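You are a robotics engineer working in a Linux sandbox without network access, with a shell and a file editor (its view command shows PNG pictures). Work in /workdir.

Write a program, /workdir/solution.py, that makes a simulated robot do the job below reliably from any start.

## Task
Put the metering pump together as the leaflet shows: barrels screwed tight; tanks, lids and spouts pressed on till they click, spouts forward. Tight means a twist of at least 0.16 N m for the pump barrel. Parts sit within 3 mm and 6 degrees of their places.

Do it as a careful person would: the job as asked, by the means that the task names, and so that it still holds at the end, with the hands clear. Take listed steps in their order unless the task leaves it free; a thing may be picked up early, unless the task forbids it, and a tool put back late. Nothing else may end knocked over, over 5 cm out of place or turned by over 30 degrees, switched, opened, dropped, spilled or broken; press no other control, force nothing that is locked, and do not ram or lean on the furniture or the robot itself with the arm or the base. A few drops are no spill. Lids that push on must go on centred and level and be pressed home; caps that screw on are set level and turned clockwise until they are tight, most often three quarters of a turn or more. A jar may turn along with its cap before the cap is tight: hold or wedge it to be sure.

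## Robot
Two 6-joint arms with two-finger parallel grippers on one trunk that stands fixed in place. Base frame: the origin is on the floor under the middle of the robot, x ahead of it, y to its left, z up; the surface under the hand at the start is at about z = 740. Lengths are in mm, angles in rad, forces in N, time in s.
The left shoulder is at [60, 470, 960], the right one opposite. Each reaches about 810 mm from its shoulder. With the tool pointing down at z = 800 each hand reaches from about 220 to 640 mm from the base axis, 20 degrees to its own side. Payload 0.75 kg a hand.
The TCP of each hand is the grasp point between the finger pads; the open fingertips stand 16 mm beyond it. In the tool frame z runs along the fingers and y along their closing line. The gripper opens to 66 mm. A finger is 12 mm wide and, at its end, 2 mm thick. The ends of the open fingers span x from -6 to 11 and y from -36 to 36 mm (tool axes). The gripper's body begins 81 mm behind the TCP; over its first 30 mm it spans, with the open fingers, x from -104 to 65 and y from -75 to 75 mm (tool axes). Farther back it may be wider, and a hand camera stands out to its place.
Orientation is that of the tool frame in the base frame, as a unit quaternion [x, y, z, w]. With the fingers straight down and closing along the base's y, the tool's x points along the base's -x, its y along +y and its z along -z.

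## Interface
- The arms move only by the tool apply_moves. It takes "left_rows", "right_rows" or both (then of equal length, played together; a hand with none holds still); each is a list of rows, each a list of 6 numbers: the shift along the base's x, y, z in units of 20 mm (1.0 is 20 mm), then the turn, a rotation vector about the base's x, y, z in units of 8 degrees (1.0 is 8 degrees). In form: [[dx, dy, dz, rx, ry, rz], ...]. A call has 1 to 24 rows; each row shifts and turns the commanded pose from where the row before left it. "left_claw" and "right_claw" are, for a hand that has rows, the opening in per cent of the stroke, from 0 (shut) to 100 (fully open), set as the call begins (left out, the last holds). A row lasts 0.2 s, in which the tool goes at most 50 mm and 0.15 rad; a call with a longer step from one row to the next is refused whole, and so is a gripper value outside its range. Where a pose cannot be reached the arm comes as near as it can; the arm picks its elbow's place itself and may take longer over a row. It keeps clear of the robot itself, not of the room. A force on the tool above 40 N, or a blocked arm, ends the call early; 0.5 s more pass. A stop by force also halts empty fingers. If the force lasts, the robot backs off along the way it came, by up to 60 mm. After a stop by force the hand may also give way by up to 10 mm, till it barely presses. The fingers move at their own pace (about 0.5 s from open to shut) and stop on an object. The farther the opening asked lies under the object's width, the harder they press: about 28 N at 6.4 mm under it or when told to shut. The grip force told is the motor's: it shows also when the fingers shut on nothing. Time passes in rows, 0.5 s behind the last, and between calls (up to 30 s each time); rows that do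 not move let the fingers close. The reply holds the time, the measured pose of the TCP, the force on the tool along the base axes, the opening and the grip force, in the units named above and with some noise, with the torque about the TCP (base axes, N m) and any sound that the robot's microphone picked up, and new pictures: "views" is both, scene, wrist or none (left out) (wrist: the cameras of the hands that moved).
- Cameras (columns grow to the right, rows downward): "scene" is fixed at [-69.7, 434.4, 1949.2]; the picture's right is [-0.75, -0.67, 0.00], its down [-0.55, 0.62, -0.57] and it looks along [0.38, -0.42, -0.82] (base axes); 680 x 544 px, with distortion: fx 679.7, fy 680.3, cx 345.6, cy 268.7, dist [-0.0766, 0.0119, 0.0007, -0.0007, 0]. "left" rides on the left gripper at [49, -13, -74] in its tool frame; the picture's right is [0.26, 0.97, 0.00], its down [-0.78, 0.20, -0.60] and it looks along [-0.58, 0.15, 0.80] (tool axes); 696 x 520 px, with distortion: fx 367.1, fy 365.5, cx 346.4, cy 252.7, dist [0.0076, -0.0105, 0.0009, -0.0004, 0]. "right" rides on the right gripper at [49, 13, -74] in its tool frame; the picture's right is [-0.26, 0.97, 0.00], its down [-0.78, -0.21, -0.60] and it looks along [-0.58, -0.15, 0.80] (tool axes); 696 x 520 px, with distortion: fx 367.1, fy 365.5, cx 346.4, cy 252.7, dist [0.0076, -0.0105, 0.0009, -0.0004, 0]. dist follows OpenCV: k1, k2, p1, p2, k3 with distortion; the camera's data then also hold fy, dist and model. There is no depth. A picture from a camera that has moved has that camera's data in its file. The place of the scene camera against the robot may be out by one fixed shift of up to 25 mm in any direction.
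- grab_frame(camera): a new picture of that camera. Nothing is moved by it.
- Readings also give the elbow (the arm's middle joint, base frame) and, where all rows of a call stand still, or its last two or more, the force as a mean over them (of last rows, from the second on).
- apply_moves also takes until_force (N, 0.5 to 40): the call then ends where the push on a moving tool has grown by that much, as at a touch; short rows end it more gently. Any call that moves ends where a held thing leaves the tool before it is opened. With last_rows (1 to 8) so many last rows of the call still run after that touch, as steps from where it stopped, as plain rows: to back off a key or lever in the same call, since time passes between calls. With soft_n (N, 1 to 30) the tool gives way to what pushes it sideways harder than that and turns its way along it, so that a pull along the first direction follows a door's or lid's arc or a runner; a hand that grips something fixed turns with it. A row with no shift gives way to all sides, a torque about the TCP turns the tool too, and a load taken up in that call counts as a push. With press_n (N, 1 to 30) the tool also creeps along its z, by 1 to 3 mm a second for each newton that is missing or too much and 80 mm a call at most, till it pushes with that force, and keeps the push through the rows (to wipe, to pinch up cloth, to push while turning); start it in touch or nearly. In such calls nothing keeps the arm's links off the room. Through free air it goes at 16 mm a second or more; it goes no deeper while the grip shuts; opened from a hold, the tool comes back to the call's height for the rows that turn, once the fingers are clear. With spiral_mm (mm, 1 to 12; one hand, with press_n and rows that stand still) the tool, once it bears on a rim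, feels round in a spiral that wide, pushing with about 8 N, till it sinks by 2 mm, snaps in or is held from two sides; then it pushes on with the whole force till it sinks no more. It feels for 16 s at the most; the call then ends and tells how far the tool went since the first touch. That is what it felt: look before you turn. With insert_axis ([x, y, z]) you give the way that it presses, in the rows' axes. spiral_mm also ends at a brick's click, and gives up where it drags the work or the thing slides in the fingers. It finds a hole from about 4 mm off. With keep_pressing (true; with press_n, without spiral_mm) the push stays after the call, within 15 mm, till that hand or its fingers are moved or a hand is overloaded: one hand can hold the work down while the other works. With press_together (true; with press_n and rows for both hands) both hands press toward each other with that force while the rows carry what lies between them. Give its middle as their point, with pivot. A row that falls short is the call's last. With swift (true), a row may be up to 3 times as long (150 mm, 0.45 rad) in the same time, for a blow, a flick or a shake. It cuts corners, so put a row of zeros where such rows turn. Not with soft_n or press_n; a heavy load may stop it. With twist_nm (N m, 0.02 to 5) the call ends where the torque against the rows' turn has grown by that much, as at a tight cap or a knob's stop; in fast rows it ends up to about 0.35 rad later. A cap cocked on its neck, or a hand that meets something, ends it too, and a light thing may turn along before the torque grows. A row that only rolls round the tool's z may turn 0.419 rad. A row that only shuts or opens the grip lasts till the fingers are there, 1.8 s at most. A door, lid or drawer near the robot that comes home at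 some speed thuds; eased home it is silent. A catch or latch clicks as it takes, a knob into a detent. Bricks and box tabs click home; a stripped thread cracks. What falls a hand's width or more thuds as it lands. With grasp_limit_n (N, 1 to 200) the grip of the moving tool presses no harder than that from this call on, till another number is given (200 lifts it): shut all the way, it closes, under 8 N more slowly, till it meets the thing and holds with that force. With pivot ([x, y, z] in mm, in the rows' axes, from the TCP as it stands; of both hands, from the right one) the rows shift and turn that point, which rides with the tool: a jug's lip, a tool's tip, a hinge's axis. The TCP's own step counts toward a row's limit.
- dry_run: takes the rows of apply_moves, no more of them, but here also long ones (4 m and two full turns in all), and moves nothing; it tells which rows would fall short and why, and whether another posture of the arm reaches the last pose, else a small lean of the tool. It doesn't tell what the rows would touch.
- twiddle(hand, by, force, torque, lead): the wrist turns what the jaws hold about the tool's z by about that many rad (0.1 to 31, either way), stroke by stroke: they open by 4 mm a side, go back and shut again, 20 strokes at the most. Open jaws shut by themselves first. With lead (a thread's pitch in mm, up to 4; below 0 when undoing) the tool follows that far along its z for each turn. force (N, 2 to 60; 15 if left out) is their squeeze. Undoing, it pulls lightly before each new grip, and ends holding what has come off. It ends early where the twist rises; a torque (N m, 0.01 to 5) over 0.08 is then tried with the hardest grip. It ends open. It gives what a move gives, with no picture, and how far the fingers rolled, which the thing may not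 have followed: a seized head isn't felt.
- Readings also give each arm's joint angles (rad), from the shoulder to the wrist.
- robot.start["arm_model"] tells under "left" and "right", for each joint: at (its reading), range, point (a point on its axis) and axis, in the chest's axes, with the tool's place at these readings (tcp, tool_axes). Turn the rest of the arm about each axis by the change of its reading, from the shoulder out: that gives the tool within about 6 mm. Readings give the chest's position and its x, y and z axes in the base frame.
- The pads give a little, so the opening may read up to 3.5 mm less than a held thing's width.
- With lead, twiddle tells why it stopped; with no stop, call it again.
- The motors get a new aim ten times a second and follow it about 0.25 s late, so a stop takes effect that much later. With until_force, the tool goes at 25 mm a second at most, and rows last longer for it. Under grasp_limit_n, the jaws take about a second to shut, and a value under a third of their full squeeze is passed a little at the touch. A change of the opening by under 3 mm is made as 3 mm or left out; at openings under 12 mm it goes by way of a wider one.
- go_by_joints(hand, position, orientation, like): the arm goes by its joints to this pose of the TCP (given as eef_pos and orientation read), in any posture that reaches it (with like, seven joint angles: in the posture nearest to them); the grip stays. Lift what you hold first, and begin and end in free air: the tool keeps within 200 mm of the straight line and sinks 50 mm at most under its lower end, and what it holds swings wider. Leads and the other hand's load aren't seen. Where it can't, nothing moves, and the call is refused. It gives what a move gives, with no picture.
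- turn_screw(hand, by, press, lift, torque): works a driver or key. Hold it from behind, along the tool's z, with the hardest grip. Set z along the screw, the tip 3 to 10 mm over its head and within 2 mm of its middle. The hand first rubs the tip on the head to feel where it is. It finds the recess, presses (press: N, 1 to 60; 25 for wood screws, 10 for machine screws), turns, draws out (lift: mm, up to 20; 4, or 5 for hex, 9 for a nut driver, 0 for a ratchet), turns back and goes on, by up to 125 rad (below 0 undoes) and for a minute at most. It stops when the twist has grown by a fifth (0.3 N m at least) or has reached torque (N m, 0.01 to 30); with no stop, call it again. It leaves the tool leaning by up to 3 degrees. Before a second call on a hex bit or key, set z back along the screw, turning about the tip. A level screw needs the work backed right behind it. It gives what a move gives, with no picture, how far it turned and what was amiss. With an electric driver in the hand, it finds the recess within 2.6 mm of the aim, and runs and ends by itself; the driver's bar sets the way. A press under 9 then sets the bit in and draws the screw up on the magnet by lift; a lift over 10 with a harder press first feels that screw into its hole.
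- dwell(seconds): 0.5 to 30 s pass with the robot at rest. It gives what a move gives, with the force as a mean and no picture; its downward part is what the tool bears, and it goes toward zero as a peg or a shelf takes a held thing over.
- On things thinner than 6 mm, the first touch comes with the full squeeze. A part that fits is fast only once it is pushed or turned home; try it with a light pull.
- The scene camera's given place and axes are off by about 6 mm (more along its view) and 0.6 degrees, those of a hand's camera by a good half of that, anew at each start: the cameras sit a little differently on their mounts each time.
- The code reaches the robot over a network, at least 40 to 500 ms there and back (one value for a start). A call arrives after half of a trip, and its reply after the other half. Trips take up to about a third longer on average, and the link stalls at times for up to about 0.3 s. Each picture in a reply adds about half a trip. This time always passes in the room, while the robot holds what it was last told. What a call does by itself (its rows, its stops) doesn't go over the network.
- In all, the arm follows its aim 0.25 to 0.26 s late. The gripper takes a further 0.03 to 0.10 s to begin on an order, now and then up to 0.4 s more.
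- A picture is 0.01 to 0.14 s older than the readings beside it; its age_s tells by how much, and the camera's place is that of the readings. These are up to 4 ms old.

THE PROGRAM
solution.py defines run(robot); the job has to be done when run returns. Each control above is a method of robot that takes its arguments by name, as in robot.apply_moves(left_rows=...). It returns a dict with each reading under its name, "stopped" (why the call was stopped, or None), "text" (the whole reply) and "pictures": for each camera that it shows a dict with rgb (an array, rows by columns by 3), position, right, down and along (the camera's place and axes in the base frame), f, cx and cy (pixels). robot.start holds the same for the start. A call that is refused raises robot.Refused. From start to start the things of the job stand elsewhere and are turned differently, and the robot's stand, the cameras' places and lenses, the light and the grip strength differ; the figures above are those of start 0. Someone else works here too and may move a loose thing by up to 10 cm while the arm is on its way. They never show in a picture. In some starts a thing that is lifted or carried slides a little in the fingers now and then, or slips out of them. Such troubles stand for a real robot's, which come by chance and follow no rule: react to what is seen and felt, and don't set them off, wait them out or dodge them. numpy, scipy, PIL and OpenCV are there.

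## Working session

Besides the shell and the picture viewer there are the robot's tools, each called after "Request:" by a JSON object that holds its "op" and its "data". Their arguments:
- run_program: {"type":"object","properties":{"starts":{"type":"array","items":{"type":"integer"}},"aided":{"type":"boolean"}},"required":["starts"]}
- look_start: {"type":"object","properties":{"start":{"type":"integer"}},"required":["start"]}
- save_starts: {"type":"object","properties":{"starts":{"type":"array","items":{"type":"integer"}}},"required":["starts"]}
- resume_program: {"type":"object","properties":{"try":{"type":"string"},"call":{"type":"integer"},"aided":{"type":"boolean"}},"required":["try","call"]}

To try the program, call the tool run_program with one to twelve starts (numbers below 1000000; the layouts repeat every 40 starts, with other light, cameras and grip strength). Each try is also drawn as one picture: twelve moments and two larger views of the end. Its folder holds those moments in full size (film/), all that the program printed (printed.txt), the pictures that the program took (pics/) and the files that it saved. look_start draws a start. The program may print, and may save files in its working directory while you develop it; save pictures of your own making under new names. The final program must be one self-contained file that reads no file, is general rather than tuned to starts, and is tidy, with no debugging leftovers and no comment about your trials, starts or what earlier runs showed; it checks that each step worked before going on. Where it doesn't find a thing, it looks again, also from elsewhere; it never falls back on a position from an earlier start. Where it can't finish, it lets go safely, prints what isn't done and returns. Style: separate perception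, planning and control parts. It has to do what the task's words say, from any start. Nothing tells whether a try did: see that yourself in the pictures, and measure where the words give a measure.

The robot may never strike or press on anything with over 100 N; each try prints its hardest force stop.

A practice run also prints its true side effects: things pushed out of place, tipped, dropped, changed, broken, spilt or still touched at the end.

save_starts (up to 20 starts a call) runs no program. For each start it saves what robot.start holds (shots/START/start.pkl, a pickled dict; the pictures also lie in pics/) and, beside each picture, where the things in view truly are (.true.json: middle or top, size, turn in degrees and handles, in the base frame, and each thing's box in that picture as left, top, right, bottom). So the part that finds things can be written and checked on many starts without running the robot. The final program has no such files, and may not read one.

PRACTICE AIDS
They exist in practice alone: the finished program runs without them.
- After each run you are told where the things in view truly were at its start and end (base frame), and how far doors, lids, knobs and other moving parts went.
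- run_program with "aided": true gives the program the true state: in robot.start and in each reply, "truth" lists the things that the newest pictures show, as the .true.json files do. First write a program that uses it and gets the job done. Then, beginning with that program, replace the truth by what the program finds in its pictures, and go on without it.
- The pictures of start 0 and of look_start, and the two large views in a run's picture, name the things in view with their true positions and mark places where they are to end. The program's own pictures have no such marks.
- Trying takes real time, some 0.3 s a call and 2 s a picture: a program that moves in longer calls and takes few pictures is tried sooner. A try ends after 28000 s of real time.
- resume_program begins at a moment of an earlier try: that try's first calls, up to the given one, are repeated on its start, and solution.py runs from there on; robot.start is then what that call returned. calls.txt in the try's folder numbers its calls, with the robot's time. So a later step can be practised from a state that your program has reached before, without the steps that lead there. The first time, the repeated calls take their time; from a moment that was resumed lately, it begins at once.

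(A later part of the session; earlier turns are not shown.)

Request:
{"op": "run_program", "data": {"starts": [126,128,129,110,116,121,132,133,134,135,136,137], "aided": true}}

```text
start 126: the program ran to its end; ended at 2118 s after 1069 calls; force stops 0; side effects: none; picture: runs/036_start126/film.png
truly, at the start (base frame, mm): strainer middle [649.0, -234.0, 767.0], turned -20.0 degrees; piston middle [420.0, -250.0, 795.0], turned 90.0 degrees; strainer middle [709.0, -262.0, 746.0], turned 91.0 degrees; piston middle [420.0, -310.0, 795.0], turned 90.0 degrees; yoke middle [676.0, 321.0, 770.0], turned -93.0 degrees; resin tank middle [609.0, 148.0, 797.0], turned -170.0 degrees; tank lid middle [509.0, 292.0, 759.0], turned 107.0 degrees; pump barrel middle [424.0, 148.0, 779.0], turned 58.0 degrees; spout middle [408.0, 301.0, 785.0], turned -170.0 degrees; hardener tank middle [654.0, -411.0, 797.0], turned 100.0 degrees; tank lid middle [517.0, -325.0, 759.0], turned 23.0 degrees; pump barrel middle [552.0, -445.0, 779.0], turned -51.0 degrees; spout middle [473.0, 218.0, 785.0], turned 82.0 degrees; pump base middle [485.0, -50.0, 770.0], turned -90.0 degrees; green carrying board middle [520.0, -50.0, 751.0], turned -90.0 degrees
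truly, at the end (base frame, mm): piston middle [467.0, -5.0, 836.0], turned 150.0 degrees; piston middle [467.0, -95.0, 836.0], turned 104.0 degrees; yoke middle [467.0, -49.0, 885.0], turned -90.0 degrees; resin tank middle [537.0, -5.0, 828.0], turned -172.0 degrees; tank lid middle [537.0, -5.0, 878.0], turned 168.0 degrees; pump barrel middle [467.0, -5.0, 809.0], turned -2.0 degrees; spout middle [396.0, -71.0, 815.0], turned -89.0 degrees; hardener tank middle [537.0, -95.0, 828.0], turned 146.0 degrees; tank lid middle [537.0, -95.0, 878.0], turned 34.0 degrees; pump barrel middle [467.0, -95.0, 809.0], turned 25.0 degrees; spout middle [396.0, -30.0, 815.0], turned -90.0 degrees
Setback: the left arm was stopped (stopped in row 4 (left hand): the held thing left the tool; the commanded pose is now the measured one).
Setback: the blue barrel slipped out of the fingers.
Setback: the strainer is no longer where it was.
Setback: the spout has slid in the fingers.
The metering pump is assembled.

start 128: the program ran to its end; ended at 2218 s after 1369 calls; force stops 1, the hardest at 40 N; side effects: none; picture: runs/036_start128/film.png
truly, at the start (base frame, mm): strainer middle [586.0, -241.0, 767.0], turned -167.0 degrees; piston middle [520.0, -250.0, 795.0], turned 90.0 degrees; strainer middle [657.0, -402.0, 767.0], turned -49.0 degrees; piston middle [520.0, -310.0, 795.0], turned 90.0 degrees; yoke middle [734.0, 344.0, 770.0], turned 167.0 degrees; resin tank middle [543.0, 153.0, 797.0], turned -144.0 degrees; tank lid middle [604.0, 247.0, 759.0], turned -127.0 degrees; pump barrel middle [725.0, 147.0, 779.0], turned 52.0 degrees; spout middle [768.0, 217.0, 785.0], turned 100.0 degrees; hardener tank middle [609.0, -309.0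, 797.0], turned 36.0 degrees; tank lid middle [581.0, -386.0, 759.0], turned 171.0 degrees; pump barrel middle [772.0, -303.0, 779.0], turned -44.0 degrees; spout middle [594.0, 328.0, 785.0], turned -120.0 degrees
truly, at the end (base frame, mm): piston middle [566.0, -4.0, 836.0], turned 45.0 degrees; piston middle [566.0, -94.0, 836.0], turned 94.0 degrees; yoke middle [567.0, -49.0, 885.0], turned 90.0 degrees; resin tank middle [636.0, -4.0, 828.0], turned 128.0 degrees; tank lid middle [636.0, -4.0, 878.0], turned 143.0 degrees; pump barrel middle [566.0, -4.0, 809.0], turned 80.0 degrees; spout middle [495.0, -29.0, 815.0], turned -90.0 degrees; hardener tank middle [636.0, -94.0, 828.0], turned 6.0 degrees; tank lid middle [636.0, -94.0, 878.0], turned 95.0 degrees; pump barrel middle [566.0, -94.0, 809.0], turned 31.0 degrees; spout middle [495.0, -70.0, 815.0], turned -89.0 degrees
Setback: the strainer has slid in the fingers.
Setback: the red piston did not go home.
The metering pump is assembled.

start 129: the program ran to its end; ended at 1590 s after 779 calls; force stops 0; side effects: pump yoke is still touched; picture: runs/036_start129/film.png
truly, at the start (base frame, mm): strainer middle [493.0, -216.0, 767.0], turned -179.0 degrees; piston middle [470.0, -250.0, 795.0], turned 90.0 degrees; strainer middle [504.0, -397.0, 767.0], turned -29.0 degrees; piston middle [470.0, -310.0, 795.0], turned 90.0 degrees; yoke middle [579.0, 312.0, 770.0], turned -84.0 degrees; resin tank middle [681.0, 122.0, 797.0], turned -21.0 degrees; tank lid middle [707.0, 323.0, 759.0], turned -11.0 degrees; pump barrel middle [514.0, 122.0, 779.0], turned 59.0 degrees; spout middle [464.0, 320.0, 785.0], turned -90.0 degrees; hardener tank middle [593.0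, -313.0, 797.0], turned 175.0 degrees; tank lid middle [630.0, -382.0, 759.0], turned 176.0 degrees; pump barrel middle [715.0, -389.0, 779.0], turned -172.0 degrees; spout middle [511.0, 246.0, 785.0], turned -172.0 degrees; pump base middle [535.0, -50.0, 770.0], turned -90.0 degrees; green carrying board middle [570.0, -50.0, 751.0], turned -90.0 degrees
truly, at the end (base frame, mm): piston middle [518.0, -7.0, 837.0], turned 36.0 degrees; piston middle [518.0, -95.0, 836.0], turned 105.0 degrees; yoke middle [518.0, -51.0, 897.0], turned -89.0 degrees; resin tank middle [588.0, -5.0, 828.0], turned -35.0 degrees; tank lid middle [588.0, -5.0, 878.0], turned -11.0 degrees; pump barrel middle [518.0, -5.0, 809.0], turned 43.0 degrees; spout middle [464.0, 320.0, 785.0], turned -90.0 degrees; hardener tank middle [588.0, -95.0, 828.0], turned 159.0 degrees; tank lid middle [588.0, -95.0, 878.0], turned 162.0 degrees; pump barrel middle [518.0, -95.0, 809.0], turned -82.0 degrees; spout middle [511.0, 246.0, 785.0], turned -172.0 degrees; pump base middle [536.0, -50.0, 770.0], turned -90.0 degrees; green carrying board middle [571.0, -50.0, 751.0], turned -90.0 degrees; pump leaflet middle [881.0, -113.0, 873.0], turned -91.0 degrees
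Setback: a place is out of the left arm's reach.
Setback: a place is out of the left arm's reach.
Setback: a place is out of the left arm's reach.
Setback: a place is out of the left arm's reach.
Setback: a place is out of the left arm's reach.
Setback: a place is out of the left arm's reach.
Setback: a place is out of the left arm's reach.
Setback: a place is out of the left arm's reach.
Setback: a place is out of the left arm's reach.
Setback: a place is out of the left arm's reach.
Setback: a place is out of the left arm's reach.
Setback: a place is out of the left arm's reach.
Setback: a place is out of the left arm's reach.
Setback: a place is out of the left arm's reach.
Setback: a place is out of the left arm's reach.
Setback: a place is out of the left arm's reach.
Setback: a place is out of the left arm's reach.
Setback: a place is out of the left arm's reach.
Setback: a place is out of the left arm's reach.
Setback: a place is out of the left arm's reach.
Setback: a place is out of the left arm's reach.
Setback: a place is out of the left arm's reach.
Setback: a place is out of the left arm's reach.
Setback: a place is out of the left arm's reach.
Setback: a place is out of the left arm's reach.
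Setback: a place is out of the left arm's reach.
Setback: a place is out of the left arm's reach.
Setback: a place is out of the left arm's reach.
Setback: a place is out of the left arm's reach.
Setback: a place is out of the left arm's reach.
Setback: a place is out of the left arm's reach.
Setback: a place is out of the left arm's reach.
Setback: a place is out of the left arm's reach.
Setback: a place is out of the left arm's reach.
Setback: a place is out of the left arm's reach.
Setback: a place is out of the left arm's reach.
Giving up: a place is out of the left arm's reach.
Setback: a place is out of the left arm's reach.
Setback: a place is out of the left arm's reach.
Setback: a place is out of the left arm's reach.
Setback: a place is out of the left arm's reach.
Not mounted: yoke, spout, spout.

start 110: the program ran to its end; ended at 2893 s after 1576 calls; force stops 0; side effects: none; picture: runs/036_start110/film.png
truly, at the start (base frame, mm): strainer middle [702.0, -192.0, 757.0], turned -42.0 degrees; piston middle [420.0, -150.0, 795.0], turned 90.0 degrees; strainer middle [454.0, -289.0, 767.0], turned -163.0 degrees; piston middle [420.0, -210.0, 795.0], turned 90.0 degrees; yoke middle [520.0, 380.0, 770.0], turned -90.0 degrees; resin tank middle [552.0, 250.0, 797.0], turned -95.0 degrees; tank lid middle [601.0, 423.0, 759.0], turned -4.0 degrees; pump barrel middle [451.0, 223.0, 779.0], turned 52.0 degrees; spout middle [414.0, 420.0, 785.0], turned -90.0 degrees; hardener tank middle [491.0, -95.0, 797.0], turned -85.0 degrees; tank lid middle [531.0, -332.0, 759.0], turned -118.0 degrees; pump barrel middle [640.0, -165.0, 779.0], turned -123.0 degrees; spout middle [678.0, 418.0, 785.0], turned 81.0 degrees; pump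 base middle [485.0, 50.0, 770.0], turned -90.0 degrees; green carrying board middle [520.0, 50.0, 751.0], turned -90.0 degrees
truly, at the end (base frame, mm): piston middle [452.0, 95.0, 836.0], turned -23.0 degrees; piston middle [433.0, 7.0, 836.0], turned 48.0 degrees; yoke middle [443.0, 51.0, 885.0], turned -102.0 degrees; resin tank middle [521.0, 80.0, 827.0], turned -114.0 degrees; tank lid middle [521.0, 80.0, 878.0], turned -33.0 degrees; pump barrel middle [452.0, 95.0, 809.0], turned 50.0 degrees; spout middle [378.0, 86.0, 815.0], turned -102.0 degrees; hardener tank middle [502.0, -8.0, 828.0], turned -81.0 degrees; tank lid middle [502.0, -8.0, 878.0], turned -145.0 degrees; pump barrel middle [433.0, 7.0, 809.0], turned -87.0 degrees; spout middle [369.0, 47.0, 815.0], turned -104.0 degrees
Setback: the red barrel has slid in the fingers.
Setback: the right arm was stopped (stopped in row 4 (right hand): the held thing left the tool; the commanded pose is now the measured one).
Setback: the red barrel slipped out of the fingers.
Setback: the left arm was stopped (stopped in row 4 (left hand): the held thing left the tool; the commanded pose is now the measured one).
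Setback: the red barrel slipped out of the fingers.
Setback: the left arm was stopped (stopped in row 5 (left hand): the arm was blocked; the commanded pose is now the measured one).
Setback: the red barrel slipped out of the fingers.
Setback: the right arm was stopped (stopped in row 3 (right hand): the held thing left the tool; the commanded pose is now the measured one).
Setback: the red barrel slipped out of the fingers.
Setback: the right arm was stopped (stopped in row 5 (right hand): the held thing left the tool; the commanded pose is now the measured one).
Setback: the red barrel slipped out of the fingers.
Setback: the left arm was stopped (stopped in row 4 (left hand): the arm was blocked; the commanded pose is now the measured one).
Setback: the red barrel slipped out of the fingers.
Setback: the right arm was stopped (stopped in row 3 (right hand): the held thing left the tool; the commanded pose is now the measured one).
Setback: the red barrel slipped out of the fingers.
Setback: the pump base is no longer where it was.
Setback: the pump base is no longer where it was.
Setback: the pump base is no longer where it was.
Setback: the spout has slid in the fingers.
The metering pump is assembled.

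start 116: the program ran to its end; ended at 2578 s after 1376 calls; force stops 0; side effects: none; picture: runs/036_start116/film.png
truly, at the start (base frame, mm): strainer middle [518.0, -363.0, 767.0], turned -177.0 degrees; piston middle [420.0, -250.0, 795.0], turned 90.0 degrees; strainer middle [497.0, -329.0, 767.0], turned 51.0 degrees; piston middle [420.0, -310.0, 795.0], turned 90.0 degrees; yoke middle [520.0, 280.0, 770.0], turned -90.0 degrees; resin tank middle [646.0, 151.0, 797.0], turned -48.0 degrees; tank lid middle [610.0, 260.0, 759.0], turned 90.0 degrees; pump barrel middle [459.0, 126.0, 779.0], turned -169.0 degrees; spout middle [439.0, 236.0, 785.0], turned -60.0 degrees; hardener tank middle [674.0, -225.0, 797.0], turned -42.0 degrees; tank lid middle [642.0, -340.0, 759.0], turned 165.0 degrees; pump barrel middle [442.0, -204.0, 779.0], turned -133.0 degrees; spout middle [690.0, 297.0, 785.0], turned 105.0 degrees; pump base middle [485.0, -50.0, 770.0], turned -90.0 degrees; green carrying board middle [520.0, -50.0, 751.0], turned -90.0 degrees
truly, at the end (base frame, mm): piston middle [469.0, -6.0, 836.0], turned 43.0 degrees; piston middle [470.0, -96.0, 836.0], turned 81.0 degrees; yoke middle [470.0, -52.0, 885.0], turned -90.0 degrees; resin tank middle [539.0, -6.0, 828.0], turned -65.0 degrees; tank lid middle [539.0, -6.0, 878.0], turned 104.0 degrees; pump barrel middle [469.0, -6.0, 809.0], turned -138.0 degrees; spout middle [399.0, -72.0, 815.0], turned -89.0 degrees; hardener tank middle [540.0, -96.0, 828.0], turned -10.0 degrees; tank lid middle [540.0, -96.0, 878.0], turned -75.0 degrees; pump barrel middle [470.0, -96.0, 809.0], turned -102.0 degrees; spout middle [398.0, -31.0, 815.0], turned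 -90.0 degrees
Setback: the strainer is no longer where it was.
Setback: the red piston did not go home.
Setback: the red piston did not go home.
Setback: the red piston did not go home.
Setback: the red piston did not go home.
Setback: the yoke has slid in the fingers.
Setback: the yoke has slid in the fingers.
The metering pump is assembled.

start 121: the program ran to its end; ended at 2181 s after 1163 calls; force stops 0; side effects: none; picture: runs/036_start121/film.png
truly, at the start (base frame, mm): strainer middle [476.0, -345.0, 767.0], turned -99.0 degrees; piston middle [370.0, -300.0, 795.0], turned 90.0 degrees; strainer middle [421.0, -389.0, 767.0], turned 26.0 degrees; piston middle [370.0, -360.0, 795.0], turned 90.0 degrees; yoke middle [470.0, 230.0, 770.0], turned -90.0 degrees; resin tank middle [610.0, 109.0, 797.0], turned 116.0 degrees; tank lid middle [571.0, 197.0, 759.0], turned -21.0 degrees; pump barrel middle [393.0, 98.0, 779.0], turned 16.0 degrees; spout middle [391.0, 163.0, 785.0], turned -144.0 degrees; hardener tank middle [608.0, -416.0, 797.0], turned -96.0 degrees; tank lid middle [530.0, -374.0, 759.0], turned -91.0 degrees; pump barrel middle [632.0, -269.0, 779.0], turned 138.0 degrees; spout middle [543.0, 287.0, 785.0], turned 86.0 degrees; pump base middle [435.0, -100.0, 770.0], turned -90.0 degrees; green carrying board middle [470.0, -100.0, 751.0], turned -90.0 degrees
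truly, at the end (base frame, mm): piston middle [417.0, -55.0, 836.0], turned 103.0 degrees; piston middle [417.0, -145.0, 836.0], turned 120.0 degrees; yoke middle [417.0, -100.0, 885.0], turned -89.0 degrees; resin tank middle [488.0, -54.0, 827.0], turned 86.0 degrees; tank lid middle [488.0, -54.0, 878.0], turned -97.0 degrees; pump barrel middle [417.0, -55.0, 809.0], turned 12.0 degrees; spout middle [346.0, -79.0, 815.0], turned -90.0 degrees; hardener tank middle [487.0, -145.0, 828.0], turned -53.0 degrees; tank lid middle [487.0, -145.0, 878.0], turned -51.0 degrees; pump barrel middle [417.0, -145.0, 809.0], turned -177.0 degrees; spout middle [346.0, -120.0, 815.0], turned -90.0 degrees; teal t-shirt middle [707.0, 568.0, 786.0], its own corners (two of the hem, then the upper outer ends) [[712.0, 596.0, 786.0], [614.0, 558.0, 741.0], [690.0, 594.0, 741.0], [780.0, 449.0, 741.0]], the middle of its top edge [695.0, 539.0, 747.0], 12% lying open
Setback: the red lid is no longer where it was.
Setback: the spout does not point forward.
The metering pump is assembled.

start 132: the program ran to its end; ended at 1657 s after 902 calls; force stops 0; side effects: none; picture: runs/036_start132/film.png
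truly, at the start (base frame, mm): strainer middle [462.0, -171.0, 767.0], turned 161.0 degrees; piston middle [370.0, -150.0, 795.0], turned 90.0 degrees; strainer middle [545.0, -197.0, 767.0], turned -130.0 degrees; piston middle [370.0, -210.0, 795.0], turned 90.0 degrees; yoke middle [470.0, 380.0, 770.0], turned -90.0 degrees; resin tank middle [631.0, 240.0, 797.0], turned -114.0 degrees; tank lid middle [624.0, 333.0, 759.0], turned -163.0 degrees; pump barrel middle [547.0, 228.0, 779.0], turned -144.0 degrees; spout middle [415.0, 371.0, 785.0], turned 174.0 degrees; hardener tank middle [489.0, -224.0, 797.0], turned -161.0 degrees; tank lid middle [638.0, -280.0, 759.0], turned -71.0 degrees; pump barrel middle [599.0, -92.0, 779.0], turned -139.0 degrees; spout middle [352.0, 285.0, 785.0], turned -75.0 degrees; pump base middle [435.0, 50.0, 770.0], turned -90.0 degrees; green carrying board middle [470.0, 50.0, 751.0], turned -90.0 degrees
truly, at the end (base frame, mm): piston middle [417.0, 95.0, 836.0], turned 148.0 degrees; piston middle [417.0, 5.0, 836.0], turned 120.0 degrees; yoke middle [416.0, 50.0, 885.0], turned -90.0 degrees; resin tank middle [487.0, 95.0, 828.0], turned -145.0 degrees; tank lid middle [487.0, 95.0, 878.0], turned -178.0 degrees; pump barrel middle [417.0, 95.0, 809.0], turned -163.0 degrees; spout middle [346.0, 30.0, 815.0], turned -90.0 degrees; hardener tank middle [487.0, 5.0, 828.0], turned -115.0 degrees; tank lid middle [487.0, 5.0, 878.0], turned -41.0 degrees; pump barrel middle [417.0, 5.0, 809.0], turned -138.0 degrees; spout middle [346.0, 70.0, 815.0], turned -90.0 degrees
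Setback: the blue barrel is no longer where it was.
The metering pump is assembled.

start 133: the program ran to its end; ended at 1689 s after 897 calls; force stops 0; side effects: none; picture: runs/036_start133/film.png
truly, at the start (base frame, mm): strainer middle [401.0, -189.0, 767.0], turned -15.0 degrees; piston middle [370.0, -200.0, 795.0], turned 90.0 degrees; strainer middle [526.0, -208.0, 767.0], turned 12.0 degrees; piston middle [370.0, -260.0, 795.0], turned 90.0 degrees; yoke middle [470.0, 330.0, 770.0], turned -90.0 degrees; resin tank middle [626.0, 197.0, 797.0], turned -123.0 degrees; tank lid middle [577.0, 345.0, 759.0], turned 157.0 degrees; pump barrel middle [490.0, 195.0, 779.0], turned 117.0 degrees; spout middle [378.0, 324.0, 785.0], turned 116.0 degrees; hardener tank middle [632.0, -357.0, 797.0], turned 91.0 degrees; tank lid middle [579.0, -130.0, 759.0], turned -110.0 degrees; pump barrel middle [688.0, -195.0, 755.0], turned -92.0 degrees; spout middle [369.0, 210.0, 785.0], turned 22.0 degrees; pump base middle [435.0, 0.0, 770.0], turned -90.0 degrees; green carrying board middle [470.0, 0.0, 751.0], turned -90.0 degrees
truly, at the end (base frame, mm): piston middle [417.0, 45.0, 836.0], turned 164.0 degrees; piston middle [417.0, -45.0, 836.0], turned 105.0 degrees; yoke middle [416.0, 0.0, 885.0], turned -90.0 degrees; resin tank middle [487.0, 45.0, 828.0], turned -138.0 degrees; tank lid middle [487.0, 45.0, 878.0], turned 127.0 degrees; pump barrel middle [417.0, 45.0, 809.0], turned 117.0 degrees; spout middle [346.0, 20.0, 815.0], turned -90.0 degrees; hardener tank middle [487.0, -45.0, 828.0], turned 121.0 degrees; tank lid middle [487.0, -45.0, 878.0], turned -96.0 degrees; pump barrel middle [417.0, -45.0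, 809.0], turned -21.0 degrees; spout middle [346.0, -21.0, 815.0], turned -90.0 degrees
Setback: the right arm was stopped (stopped in row 6 (right hand): the held thing left the tool; the commanded pose is now the measured one).
Setback: the red barrel slipped out of the fingers.
The metering pump is assembled.

start 134: the program ran to its end; ended at 1908 s after 1089 calls; force stops 0; side effects: none; picture: runs/036_start134/film.png
truly, at the start (base frame, mm): strainer middle [503.0, -279.0, 767.0], turned 107.0 degrees; piston middle [420.0, -250.0, 795.0], turned 90.0 degrees; strainer middle [490.0, -389.0, 767.0], turned -146.0 degrees; piston middle [420.0, -310.0, 795.0], turned 90.0 degrees; yoke middle [520.0, 280.0, 770.0], turned -90.0 degrees; resin tank middle [586.0, 136.0, 797.0], turned -123.0 degrees; tank lid middle [616.0, 280.0, 759.0], turned -154.0 degrees; pump barrel middle [689.0, 122.0, 779.0], turned 78.0 degrees; spout middle [583.0, 204.0, 785.0], turned -84.0 degrees; hardener tank middle [503.0, -230.0, 797.0], turned -164.0 degrees; tank lid middle [588.0, -417.0, 759.0], turned 176.0 degrees; pump barrel middle [688.0, -376.0, 779.0], turned 37.0 degrees; spout middle [461.0, 185.0, 785.0], turned 2.0 degrees; pump base middle [485.0, -50.0, 770.0], turned -90.0 degrees; green carrying board middle [520.0, -50.0, 751.0], turned -90.0 degrees
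truly, at the end (base frame, mm): piston middle [468.0, -5.0, 836.0], turned 150.0 degrees; piston middle [468.0, -95.0, 836.0], turned 121.0 degrees; yoke middle [467.0, -51.0, 885.0], turned -90.0 degrees; resin tank middle [538.0, -5.0, 828.0], turned 159.0 degrees; tank lid middle [538.0, -5.0, 878.0], turned -139.0 degrees; pump barrel middle [468.0, -5.0, 809.0], turned 109.0 degrees; spout middle [397.0, -30.0, 815.0], turned -88.0 degrees; hardener tank middle [538.0, -95.0, 828.0], turned -149.0 degrees; tank lid middle [538.0, -95.0, 878.0], turned -138.0 degrees; pump barrel middle [468.0, -95.0, 809.0], turned 77.0 degrees; spout middle [397.0, -70.0, 815.0], turned -90.0 degrees
Setback: the strainer has slid in the fingers.
Setback: the strainer has slid in the fingers.
Setback: the strainer has slid in the fingers.
Setback: the strainer has slid in the fingers.
The metering pump is assembled.

start 135: the program ran to its end; ended at 1794 s after 908 calls; force stops 0; side effects: none; picture: runs/036_start135/film.png
truly, at the start (base frame, mm): strainer middle [526.0, -303.0, 767.0], turned 102.0 degrees; piston middle [370.0, -250.0, 795.0], turned 90.0 degrees; strainer middle [626.0, -367.0, 767.0], turned 64.0 degrees; piston middle [370.0, -310.0, 795.0], turned 90.0 degrees; yoke middle [430.0, 336.0, 770.0], turned 105.0 degrees; resin tank middle [628.0, 132.0, 797.0], turned -3.0 degrees; tank lid middle [566.0, 313.0, 759.0], turned 36.0 degrees; pump barrel middle [472.0, 142.0, 779.0], turned -92.0 degrees; spout middle [366.0, 358.0, 785.0], turned 173.0 degrees; hardener tank middle [579.0, -431.0, 797.0], turned -157.0 degrees; tank lid middle [508.0, -210.0, 759.0], turned 25.0 degrees; pump barrel middle [493.0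, -444.0, 779.0], turned -150.0 degrees; spout middle [563.0, 193.0, 785.0], turned 155.0 degrees; pump base middle [435.0, -50.0, 770.0], turned -90.0 degrees; green carrying board middle [470.0, -50.0, 751.0], turned -90.0 degrees
truly, at the end (base frame, mm): piston middle [418.0, -5.0, 836.0], turned 134.0 degrees; piston middle [418.0, -95.0, 836.0], turned 104.0 degrees; yoke middle [418.0, -50.0, 885.0], turned -90.0 degrees; resin tank middle [488.0, -5.0, 828.0], turned -18.0 degrees; tank lid middle [488.0, -5.0, 878.0], turned 51.0 degrees; pump barrel middle [418.0, -5.0, 809.0], turned -76.0 degrees; spout middle [347.0, -30.0, 815.0], turned -90.0 degrees; hardener tank middle [488.0, -95.0, 828.0], turned -111.0 degrees; tank lid middle [488.0, -95.0, 878.0], turned 10.0 degrees; pump barrel middle [418.0, -95.0, 809.0], turned -90.0 degrees; spout middle [347.0, -70.0, 815.0], turned -91.0 degrees
The metering pump is assembled.

start 136: the program ran to its end; ended at 1855 s after 955 calls; force stops 0; side effects: none; picture: runs/036_start136/film.png
truly, at the start (base frame, mm): strainer middle [596.0, -257.0, 767.0], turned 70.0 degrees; piston middle [370.0, -100.0, 795.0], turned 90.0 degrees; strainer middle [501.0, -201.0, 767.0], turned -25.0 degrees; piston middle [370.0, -160.0, 795.0], turned 90.0 degrees; yoke middle [455.0, 444.0, 770.0], turned 87.0 degrees; resin tank middle [535.0, 305.0, 797.0], turned -5.0 degrees; tank lid middle [620.0, 342.0, 759.0], turned 170.0 degrees; pump barrel middle [444.0, 300.0, 779.0], turned -45.0 degrees; spout middle [380.0, 475.0, 785.0], turned -50.0 degrees; hardener tank middle [616.0, -162.0, 797.0], turned -10.0 degrees; tank lid middle [586.0, -41.0, 759.0], turned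 50.0 degrees; pump barrel middle [500.0, -134.0, 779.0], turned -91.0 degrees; spout middle [360.0, 332.0, 785.0], turned -25.0 degrees; pump base middle [435.0, 100.0, 770.0], turned -90.0 degrees; green carrying board middle [470.0, 100.0, 751.0], turned -90.0 degrees
truly, at the end (base frame, mm): piston middle [417.0, 145.0, 836.0], turned 132.0 degrees; piston middle [417.0, 55.0, 836.0], turned 148.0 degrees; yoke middle [417.0, 100.0, 885.0], turned 90.0 degrees; resin tank middle [487.0, 145.0, 828.0], turned -20.0 degrees; tank lid middle [487.0, 145.0, 878.0], turned 140.0 degrees; pump barrel middle [417.0, 145.0, 809.0], turned -49.0 degrees; spout middle [346.0, 120.0, 815.0], turned -90.0 degrees; hardener tank middle [487.0, 55.0, 828.0], turned 39.0 degrees; tank lid middle [487.0, 55.0, 878.0], turned 33.0 degrees; pump barrel middle [417.0, 55.0, 809.0], turned -46.0 degrees; spout middle [346.0, 80.0, 815.0], turned -91.0 degrees
Setback: the left arm was stopped (stopped in row 8 (left hand): the held thing left the tool; the commanded pose is now the measured one).
Setback: the yoke slipped out of the fingers.
Setback: the spout has slid in the fingers.
The metering pump is assembled.

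start 137: the program ran to its end; ended at 1825 s after 930 calls; force stops 0; side effects: none; picture: runs/036_start137/film.png
truly, at the start (base frame, mm): strainer middle [563.0, -354.0, 767.0], turned -1.0 degrees; piston middle [320.0, -350.0, 795.0], turned 90.0 degrees; strainer middle [453.0, -290.0, 767.0], turned 176.0 degrees; piston middle [320.0, -410.0, 795.0], turned 90.0 degrees; yoke middle [539.0, 145.0, 770.0], turned -177.0 degrees; resin tank middle [551.0, 59.0, 797.0], turned -5.0 degrees; tank lid middle [500.0, 222.0, 759.0], turned 30.0 degrees; pump barrel middle [324.0, 32.0, 779.0], turned 34.0 degrees; spout middle [423.0, 131.0, 785.0], turned 5.0 degrees; hardener tank middle [487.0, -500.0, 797.0], turned 158.0 degrees; tank lid middle [401.0, -433.0, 759.0], turned 61.0 degrees; pump barrel middle [487.0, -436.0, 779.0], turned -123.0 degrees; spout middle [360.0, 149.0, 785.0], turned 155.0 degrees; pump base middle [385.0, -150.0, 770.0], turned -90.0 degrees; green carrying board middle [420.0, -150.0, 751.0], turned -90.0 degrees
truly, at the end (base frame, mm): piston middle [367.0, -105.0, 836.0], turned 104.0 degrees; piston middle [367.0, -195.0, 836.0], turned 120.0 degrees; yoke middle [368.0, -150.0, 885.0], turned 90.0 degrees; resin tank middle [438.0, -106.0, 827.0], turned -50.0 degrees; tank lid middle [438.0, -106.0, 878.0], turned 90.0 degrees; pump barrel middle [367.0, -105.0, 809.0], turned 50.0 degrees; spout middle [296.0, -171.0, 815.0], turned -89.0 degrees; hardener tank middle [437.0, -195.0, 828.0], turned -173.0 degrees; tank lid middle [437.0, -195.0, 878.0], turned 61.0 degrees; pump barrel middle [367.0, -195.0, 809.0], turned -138.0 degrees; spout middle [296.0, -130.0, 815.0], turned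 -90.0 degrees; teal t-shirt middle [657.0, 518.0, 786.0], its own corners (two of the hem, then the upper outer ends) [[662.0, 546.0, 786.0], [564.0, 508.0, 741.0], [640.0, 544.0, 741.0], [730.0, 399.0, 741.0]], the middle of its top edge [645.0, 489.0, 747.0], 12% lying open
Setback: the strainer did not go home.
The metering pump is assembled.
```

```bash
cd /workdir; n=$(grep -n "===== yoke" runs/036_start129/log.txt | head -1 | cut -d: -f1); sed -n "$n,\$p" runs/036_start129/log.txt | head -75 | cut -c1-190; for s in 126 128 129 110 116 121 132 133 134 135 136 137; do echo $s $(grep -E "pop" runs/036_start$s/log.txt | head -3 | cut -c1-30); done
```

```text
[734] ===== yoke 0 1.9 [('left', 42, 34, [42, 361, 0]), ('left', 42, 34, [-17, 0, 114])]
      t=1490 real=2257 cpu=112
[738]    refit yoke 0.87 0.95 255 True [ 0.09  0.45  0.81 -0.49  0.32 -0.43]
[738]    refit spout 0.55 0.66 44 False [-0.51 -0.36  0.04  0.3   0.05 -0.79]
[738]    refit spout 0.53 0.68 31 True [-0.32 -0.51  0.01 -0.13  0.09 -0.26]
[741]    refit yoke 0.74 0.85 228 True [ 0.21  1.99 -0.02 -0.44  0.02 -0.24]
[744]    reached [-1.57 -0.66 -0.43  0.19 -0.17 -0.05]
[746]    shut 32.8 34 26.4 [-0.4  -0.93 -0.16 -0.01 -0.23  0.14]
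[747]       TRUTH yoke [44, 362, 20] foot 0.0 tilt 2 yaw -84
[747]    standing 0.83 161 [ 1.08 -0.82  0.11 -0.37 -1.65 -0.18]
[749]       TRUTH yoke [42, 362, 39] foot 18.0 tilt 2 yaw -84
[749]    held 0.71 136 [ 0.11 -0.08 -0.05 -0.16 -0.26 -0.08] | moved 0.74 142 [-0.03  0.11 -0.   -0.01  0.06  0.04]
[749]   -->  0 [-17.44   0.15 114.36] 1.0
[749]    aside [ 0.  0. 42.]
[752]       TRUTH yoke [-16, -2, 179] foot 157.0 tilt 3 yaw -88
[752]    held 0.49 100 [ 0.73 -0.06 -0.65  0.62 -0.25  0.93] | moved 0.53 107 [ 1.21 -0.43 -0.82  0.35 -0.63  1.16]
[752]    base 0.89 2 [ 0.   -0.02  0.01 -0.   -0.   -0.  ]
[752]    refit blue piston 0.0 0.0 0 False [0. 0. 0. 0. 0. 0.]
[752]    refit red piston 0.63 0.69 58 True [-0.23 -0.29 -0.    0.01  0.32 -0.  ]
[755]       TRUTH yoke [-18, 0, 155] foot 134.0 tilt 2 yaw -89
[755]    held 0.58 126 [ 1.53 -0.78 -1.04  0.05 -1.45  1.01] | moved 0.6 133 [ 1.61 -1.02 -1.11 -0.14 -1.25  1.04]
[755]    base 1.0 3 [ 0.   -0.28  0.07 -0.    0.    0.01]
[755]    refit blue piston 0.0 0.0 0 False [0. 0. 0. 0. 0. 0.]
[755]    refit red piston 0.58 0.64 22 True [ 0.24 -0.05  0.03  0.03  0.12 -0.  ]
[757]     settle [ 0.19  1.09 -2.28] [-0.07  0.1   0.07]
[758]     settle [ 0.32 -0.53  1.64] [ 0.05 -0.41  0.05]
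[759]     settle [-0.76 -0.18 -2.56] [0.13 0.21 0.2 ]
[760]     settle [-1.01 -0.11 -2.51] [-0.    0.32  0.11]
[761]     settle [-2.12  1.13 -2.49] [ 0.2   0.35 -0.05]
[762]     settle [ 0.64 -0.7  -0.68] [ 0.06 -0.08  0.22]
[763]     settle [ 2.22 -0.77  2.5 ] [-0.07 -0.34  0.13]
[764]     settle [-0.56  0.33 -5.57] [0.1  0.38 0.21]
[765]     lower 11.9 [-1.39  0.25 16.12] [-7.3  6.  -0.6] 
[766]     lower 9.9 [-1.34  0.18 15.88] [-2.   2.2  0.8] 
[767]     lower 4.9 [-0.2  -0.26 14.11] [ 2.5 -1.8  3.5] 
[768]       TRUTH piston [-17, 44, 87] foot 41.0 tilt 2 yaw 43; yoke [-17, -2, 149] foot 124.0 tilt 5 yaw -89
[768]    held 0.51 105 [ 2.03 -2.83 -0.95 -4.55 -2.1   1.22] | moved 0.58 120 [ 2.54 -3.84 -1.19 -5.73 -2.64  1.15]
[768]    base 0.95 15 [ 0.1   0.13  0.    0.   -0.   -0.  ]
[768]    refit blue piston 0.0 0.0 0 False [0. 0. 0. 0. 0. 0.]
[768]    refit red piston 0.58 0.66 18 True [-0.12  0.02 -0.02 -0.01 -0.06  0.  ]
[768]    missed [ 0.53 -2.51 14.  ]
[771]     settle [-1.75  2.17 -8.11] [ 0.72  0.51 -0.16]
[772]     settle [ 0.44 -0.01  1.35] [ 0.47  0.04 -0.1 ]
[773]     settle [ 0.64 -1.54 -1.37] [ 0.43  0.11 -0.08]
[774]     settle [-0.29  1.67 -6.91] [ 1.    0.62 -0.21]
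[775]     settle [-0.3   1.54 -5.62] [ 0.9   0.71 -0.  ]
[776]     lower 11.9 [ 0.08  1.4  13.17] [ 18.6 -15.4  -1.8] 
[777]     lower 9.9 [ 0.01  1.25 12.26] [ 19.2 -15.1  -0.8] 
[778]     lower 4.9 [ 0.53  0.16 12.44] [ 17.9 -14.7   2.2] 
[779]       TRUTH yoke [-17, -1, 147] foot 119.0 tilt 9 yaw -89
[779]    held 0.16 33 [ 0.46 -1.26 -1.05 -2.88 -0.76 -0.59] | moved 0.54 105 [  4.05  -7.67  -1.48 -13.19  -5.52   1.34]
[779] TROUBLE a place is out of the left arm's reach
      t=1590 real=2403 cpu=131
[779] TROUBLE a place is out of the left arm's reach
      t=1590 real=2403 cpu=131
[779] TROUBLE a place is out of the left arm's reach
      t=1590 real=2404 cpu=131
[779] TROUBLE a place is out of the left arm's reach
      t=1590 real=2404 cpu=131
[779] TROUBLE a place is out of the left arm's reach
      t=1590 real=2404 cpu=131
[779] TROUBLE a place is out of the left arm's reach
      t=1590 real=2404 cpu=131
[779] TROUBLE a place is out of the left arm's reach
      t=1590 real=2404 cpu=131
[779] TROUBLE a place is out of the left arm's reach
      t=1590 real=2404 cpu=131
[779] TROUBLE a place is out of the left arm's reach
      t=1590 real=2404 cpu=131
[779] TROUBLE a place is out of the left arm's reach
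      t=1590 real=2404 cpu=131
[779] TROUBLE a place is out of the left arm's reach
      t=1590 real=2404 cpu=131
[779] TROUBLE a place is out of the left arm's reach
      t=1590 real=2404 cpu=131
126
128 [965] lower -0.4 [-0.17 0 [966] lower -2.4 [0.06 0.1 [967] lower -4.4 [0.41 0.0
129
110 [1189] TEST fake pop
116 [638] TEST shove 20 [-6.54 -1. [641] press 4 [ 1.08 -0.17 [642] press 8 [ 1.19 -0.19
121 [903] TEST fake pop [917] press 4 [ 2.27 -0.75 [918] press 8 [ 2.35 -0.65
132
133
134
135
136
137
```

```bash
cd /workdir && grep -n -E "=====|TROUBLE|-->|TRUTH.*barrel|shut|held" runs/036_start110/log.txt | awk -F'[][]' '$2<900' | cut -c1-230 | head -110
```

```text
35:[80] ===== red barrel -1 0.5 [('right', 20, 28.5, [154, -215, -1]), ('right', 20, 28.5, [-18, -45, 30])]
43:[90]    shut 28.0 28.5 33.2 [ 2.02  1.39  0.03 -0.03 -0.32  0.07]
45:[93]       TRUTH pump barrel [154, -215, 51] foot 22.0 tilt 0 yaw -123
46:[93]    held 0.8 115 [-0.4  -0.07  0.11 -0.01  0.25 -0.01] | moved 0.8 115 [-0.41 -0.07  0.13  0.01  0.2   0.01]
47:[93]   -->  -1 [-18. -45.  30.] 0.2
49:[95]       TRUTH pump barrel [-62, -36, 95] foot 66.0 tilt 1 yaw -77
50:[95]    held 0.78 113 [-0.15 -0.32  0.1  -0.09  0.16  0.  ] | moved 0.78 114 [-0.15 -0.32  0.07 -0.13  0.17  0.03]
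52:[98]       TRUTH pump barrel [-19, -46, 75] foot 46.0 tilt 1 yaw -78
53:[98]    held 0.71 82 [-0.3  -0.63  0.16 -0.32  0.27 -0.  ] | moved 0.71 82 [-0.36 -0.73  0.23 -0.3   0.27 -0.01]
66:[111]       TRUTH pump barrel [-18, -45, 64] foot 35.0 tilt 0 yaw -90
67:[111]    held 0.67 66 [-0.03  0.82 -3.25  0.12 -0.35 -0.07] | moved 0.72 72 [ 0.53  1.9  -3.82  0.63 -0.4  -0.03]
82:[126]       TRUTH pump barrel [-16, -46, 64] foot 35.0 tilt 0 yaw -91; pump base [2, -1, 20] foot 0.0 tilt 0 yaw -89
83:[126]    held 0.22 28 [ 0.28 -0.29 -2.49  0.1  -0.43 -0.01] | moved 0.71 72 [ -0.67  -1.29 -12.11  -1.3    1.02  -0.01]
84:[128]       TRUTH pump barrel [-22, -51, 64] foot 35.0 tilt 0 yaw -91; pump base [-3, -6, 20] foot 0.0 tilt 0 yaw -91
85:[128]    held 0.25 28 [ 0.5  -0.03 -2.07  0.01 -0.8  -0.  ] | moved 0.57 65 [  0.24   0.16 -13.82   0.55  -0.47  -0.01]
86:[128] TROUBLE the red barrel has slid in the fingers
88:[129] TROUBLE the right arm was stopped (stopped in row 4 (right hand): the held thing left the tool; the commanded pose is now the measured one)
90:[129] TROUBLE the red barrel slipped out of the fingers
93:[138] ===== red barrel -1 0.2 [('left', 20, 28.5, [-23, -51, 33]), ('left', 20, 28.5, [-18, -45, 29])]
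100:[150]    shut 27.4 28.5 32.9 [ 0.65 -1.06  0.22  0.11 -0.15 -0.21]
102:[153]       TRUTH pump barrel [-29, -47, 64] foot 35.0 tilt 0 yaw -91; pump base [-8, -3, 21] foot 0.0 tilt 0 yaw -94
103:[153]    held 0.62 75 [ 1.5  -1.7  -0.78 -2.25 -1.9  -0.02] | moved 0.62 75 [ 1.52 -1.74 -0.77 -2.32 -1.96  0.05]
104:[153]   -->  -1 [-18.12 -45.03  29.28] 0.2
106:[154] TROUBLE the left arm was stopped (stopped in row 4 (left hand): the held thing left the tool; the commanded pose is now the measured one)
108:[154] TROUBLE the red barrel slipped out of the fingers
111:[165] ===== red barrel -1 0.5 [('left', 30, 28.5, [-29, -47, 34]), ('left', 30, 28.5, [-18, -45, 29])]
118:[179]    shut 27.4 28.5 32.7 [-0.26 -0.08  0.33  0.07 -0.11  0.04]
120:[182]       TRUTH pump barrel [-33, -44, 64] foot 35.0 tilt 0 yaw -91; pump base [-11, -1, 20] foot 0.0 tilt 0 yaw -96
121:[182]    held 0.6 73 [ 1.17 -1.2  -0.34 -1.59 -1.6   0.  ] | moved 0.61 75 [ 1.16 -1.2  -0.31 -1.68 -1.69 -0.02]
122:[182]   -->  -1 [-18.12 -45.03  29.28] 0.4
124:[183] TROUBLE the left arm was stopped (stopped in row 5 (left hand): the arm was blocked; the commanded pose is now the measured one)
126:[183] TROUBLE the red barrel slipped out of the fingers
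128:[186]       TRUTH pump barrel [-38, -41, 64] foot 35.0 tilt 0 yaw -90; pump base [-14, 1, 20] foot 0.0 tilt 0 yaw -98
131:[203] ===== red barrel -1 0.5 [('right', 20, 28.5, [-38, -40, 34]), ('right', 20, 28.5, [-18, -45, 29])]
138:[213]    shut 28.0 28.5 33.0 [-0.05 -0.31  0.47 -0.05  0.06  0.01]
140:[216]    held 0.15 20 [ 0.39  2.53 -0.99  2.4  -0.96 -0.08] | moved 0.52 66 [ 2.19  3.45 -6.78  1.5  -1.26  0.02]
141:[218]    held 0.12 16 [ 0.55  0.11 -0.15  0.22 -0.56  0.01] | moved 0.44 56 [  0.     1.97 -13.82  -0.01   0.36  -0.15]
142:[218]   -->  -1 [-18.12 -45.03  29.28] 0.2
144:[219] TROUBLE the right arm was stopped (stopped in row 3 (right hand): the held thing left the tool; the commanded pose is now the measured one)
146:[219] TROUBLE the red barrel slipped out of the fingers
149:[230] ===== red barrel -1 0.5 [('right', 20, 28.5, [-37, -41, 34]), ('right', 20, 28.5, [-18, -45, 29])]
156:[244]    shut 27.4 28.5 33.3 [ 0.11  0.01 -0.59  0.15 -0.02  0.09]
158:[247]       TRUTH pump barrel [-42, -45, 64] foot 35.0 tilt 0 yaw -90; pump base [-17, -3, 20] foot 0.0 tilt 0 yaw -99
159:[247]    held 0.56 72 [ 1.23  1.25 -0.98  1.54 -1.51  0.  ] | moved 0.55 71 [ 1.31  1.32 -1.01  1.6  -1.55 -0.01]
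160:[247]   -->  -1 [-18.12 -45.03  29.28] 0.7
162:[248] TROUBLE the right arm was stopped (stopped in row 5 (right hand): the held thing left the tool; the commanded pose is now the measured one)
164:[248] TROUBLE the red barrel slipped out of the fingers
166:[252]       TRUTH pump barrel [-43, -52, 64] foot 35.0 tilt 0 yaw -90; pump base [-19, -10, 20] foot 0.0 tilt 0 yaw -98
168:[258] ===== red barrel -1 0.6 [('left', 30, 28.5, [-43, -52, 34]), ('left', 30, 28.5, [-18, -45, 29])]
175:[268]    shut 27.2 28.5 32.7 [ 1.13 -1.41  0.27 -0.14 -0.21  0.11]
177:[271]       TRUTH pump barrel [-46, -50, 64] foot 35.0 tilt 0 yaw -90; pump base [-21, -8, 20] foot 0.0 tilt 0 yaw -99
178:[271]    held 0.59 78 [ 1.28 -1.34 -0.7  -1.53 -1.46 -0.  ] | moved 0.6 79 [ 1.29 -1.36 -0.69 -1.61 -1.51  0.01]
179:[271]   -->  -1 [-18.12 -45.03  29.28] 0.5
181:[272] TROUBLE the left arm was stopped (stopped in row 4 (left hand): the arm was blocked; the commanded pose is now the measured one)
183:[272] TROUBLE the red barrel slipped out of the fingers
185:[278]       TRUTH pump barrel [-50, -46, 64] foot 35.0 tilt 0 yaw -90; pump base [-24, -5, 20] foot 0.0 tilt 0 yaw -101
187:[284] ===== red barrel -1 1.0 [('right', 20, 28.5, [-50, -46, 34]), ('right', 20, 28.5, [-18, -45, 29])]
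198:[298]    shut 28.0 28.5 33.1 [-0.12  0.06  1.16 -0.01  0.06  0.34]
200:[301]    held 0.4 53 [-1.82 -1.76 -2.36 -3.01  1.42  0.21] | moved 0.56 72 [ 2.18  3.54 -4.59  1.51 -1.09 -0.  ]
201:[303]    held 0.27 37 [-2.24  0.14 -2.56 -0.3   1.76 -0.04] | moved 0.39 50 [  1.26   2.6  -11.27   1.77  -0.81  -0.01]
202:[303]   -->  -1 [-18.12 -45.03  29.28] 0.4
204:[304] TROUBLE the right arm was stopped (stopped in row 3 (right hand): the held thing left the tool; the commanded pose is now the measured one)
206:[304] TROUBLE the red barrel slipped out of the fingers
210:[328] ===== red barrel -1 1.1 [('left', 20, 28.5, [-50, -46, 34]), ('left', 20, 28.5, [-18, -45, 29])]
217:[341]    shut 27.4 28.5 33.7 [ 1.36 -0.98 -0.18  0.07 -0.06 -0.24]
219:[344]       TRUTH pump barrel [-51, -46, 89] foot 59.0 tilt 2 yaw -90; pump base [-26, -4, 20] foot 0.0 tilt 0 yaw -102
220:[344]    held 0.72 97 [ 0.78 -0.84 -0.24 -1.37 -1.25  0.  ] | moved 0.73 98 [ 0.78 -0.85 -0.23 -1.43 -1.3   0.01]
221:[344]   -->  -1 [-18.12 -45.03  29.28] 1.5
223:[346]       TRUTH pump barrel [-20, -46, 88] foot 59.0 tilt 1 yaw -46
224:[346]    held 0.73 96 [ 1.28  0.03 -0.33  0.11 -1.84 -0.01] | moved 0.74 97 [ 1.29  0.03 -0.33  0.12 -1.86 -0.03]
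227:[346] TROUBLE the pump base is no longer where it was
229:[347]    held 0.75 96 [ 1.27  0.03 -0.3   0.11 -1.87 -0.01] | moved 0.75 98 [ 1.28  0.03 -0.32  0.11 -1.84  0.  ]
230:[349]       TRUTH pump barrel [16, 110, 217] foot 187.0 tilt 3 yaw -148
231:[351]       TRUTH pump barrel [-123, 101, 177] foot 144.0 tilt 12 yaw -89
232:[353]       TRUTH pump barrel [-68, 46, 229] foot 197.0 tilt 10 yaw -89
233:[355]       TRUTH pump barrel [-109, -15, 215] foot 185.0 tilt 3 yaw -44
234:[355]   -->  -1 [-18.12 -45.03  29.28] 2.1
236:[357]       TRUTH pump barrel [-21, -42, 82] foot 53.0 tilt 1 yaw -45
237:[357]    held 0.35 45 [-0.11 -0.83 -1.48 -0.94 -0.44  0.09] | moved 0.74 94 [ 1.76  0.06 -5.38  0.   -2.4  -0.04]
238:[359]       TRUTH pump barrel [-18, -44, 106] foot 77.0 tilt 0 yaw -45
239:[359]    held 0.31 40 [ 0.2  -0.54 -1.8  -0.56 -0.61  0.05] | moved 0.76 100 [ 1.8  -0.04 -5.36 -0.03 -2.39 -0.01]
242:[359] TROUBLE the pump base is no longer where it was
244:[360]    held 0.76 97 [ 0.04  0.02 -0.06  0.01  0.07 -0.  ] | moved 0.76 98 [ 0.05  0.02 -0.07  0.    0.09 -0.01]
245:[362]       TRUTH pump barrel [13, 110, 211] foot 181.0 tilt 3 yaw -148
246:[364]       TRUTH pump barrel [-121, 98, 176] foot 143.0 tilt 12 yaw -89
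247:[366]       TRUTH pump barrel [-69, 49, 226] foot 194.0 tilt 10 yaw -89
248:[368]       TRUTH pump barrel [-108, -17, 213] foot 183.0 tilt 2 yaw -43
249:[368]   -->  -1 [-18.12 -45.03  29.28] 3.5
251:[370]       TRUTH pump barrel [-21, -44, 91] foot 62.0 tilt 1 yaw -76
252:[370]    held 0.75 93 [ 0.07 -0.08 -1.55 -0.2  -0.   -0.01] | moved 0.76 94 [ 0.07 -0.08 -1.54 -0.22 -0.03  0.03]
255:[370] TROUBLE the pump base is no longer where it was
257:[371]    held 0.76 94 [ 0.06 -0.08 -1.54 -0.21 -0.   -0.01] | moved 0.77 95 [ 0.05 -0.07 -1.54 -0.21  0.01 -0.05]
258:[373]       TRUTH pump barrel [16, 109, 210] foot 180.0 tilt 3 yaw -148
259:[375]       TRUTH pump barrel [-121, 100, 178] foot 144.0 tilt 12 yaw -89
260:[379]       TRUTH pump barrel [-109, -15, 211] foot 181.0 tilt 3 yaw -43
261:[379]   -->  None [171. 288.   0.] 3.9
262:[381]       TRUTH pump barrel [167, 288, 60] foot 30.0 tilt 1 yaw -60
263:[381]    held 0.81 114 [ 0.   -0.06 -1.65 -0.22 -0.08 -0.01] | moved 0.82 115 [-0.   -0.06 -1.61 -0.25 -0.21  0.03]
268:[393]       TRUTH pump barrel [171, 287, 29] foot 0.0 tilt 0 yaw -60
269:[399] ===== red barrel -1 0.2 [('left', 20, 28.5, [170, 288, 0]), ('left', 20, 28.5, [-53, -43, 30])]
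281:[412]    shut 28.0 28.5 33.2 [ 0.01  0.36 -0.99  0.15 -0.07  0.1 ]
283:[415]       TRUTH pump barrel [171, 289, 54] foot 25.0 tilt 0 yaw -60
284:[415]    held 0.83 119 [-0.01  0.   -0.   -0.01  0.02  0.  ] | moved 0.83 119 [-0.01  0.01 -0.01 -0.01  0.03 -0.01]
285:[415]   -->  -1 [-53.26 -43.88  30.13] 0.2
287:[417]       TRUTH pump barrel [-75, -84, 93] foot 64.0 tilt 1 yaw -87
288:[417]    held 0.76 107 [-0.05  0.03  0.01 -0.11  0.08  0.  ] | moved 0.76 107 [-0.05  0.03  0.03 -0.14  0.02  0.05]
290:[420]       TRUTH pump barrel [-51, -41, 78] foot 48.0 tilt 1 yaw -87
291:[420]    held 0.81 106 [-0.27  0.08  0.08 -0.    0.17  0.  ] | moved 0.82 107 [-0.3   0.09  0.11 -0.02  0.13  0.  ]
352:[506]       TRUTH pump barrel [-53, -44, 59] foot 30.0 tilt 0 yaw -24
362:[530] ===== blue barrel 1 0.0 [('left', 0, 32.5, [-33, 172, 0]), ('left', 0, 32.5, [-34, 44, 29])]
```

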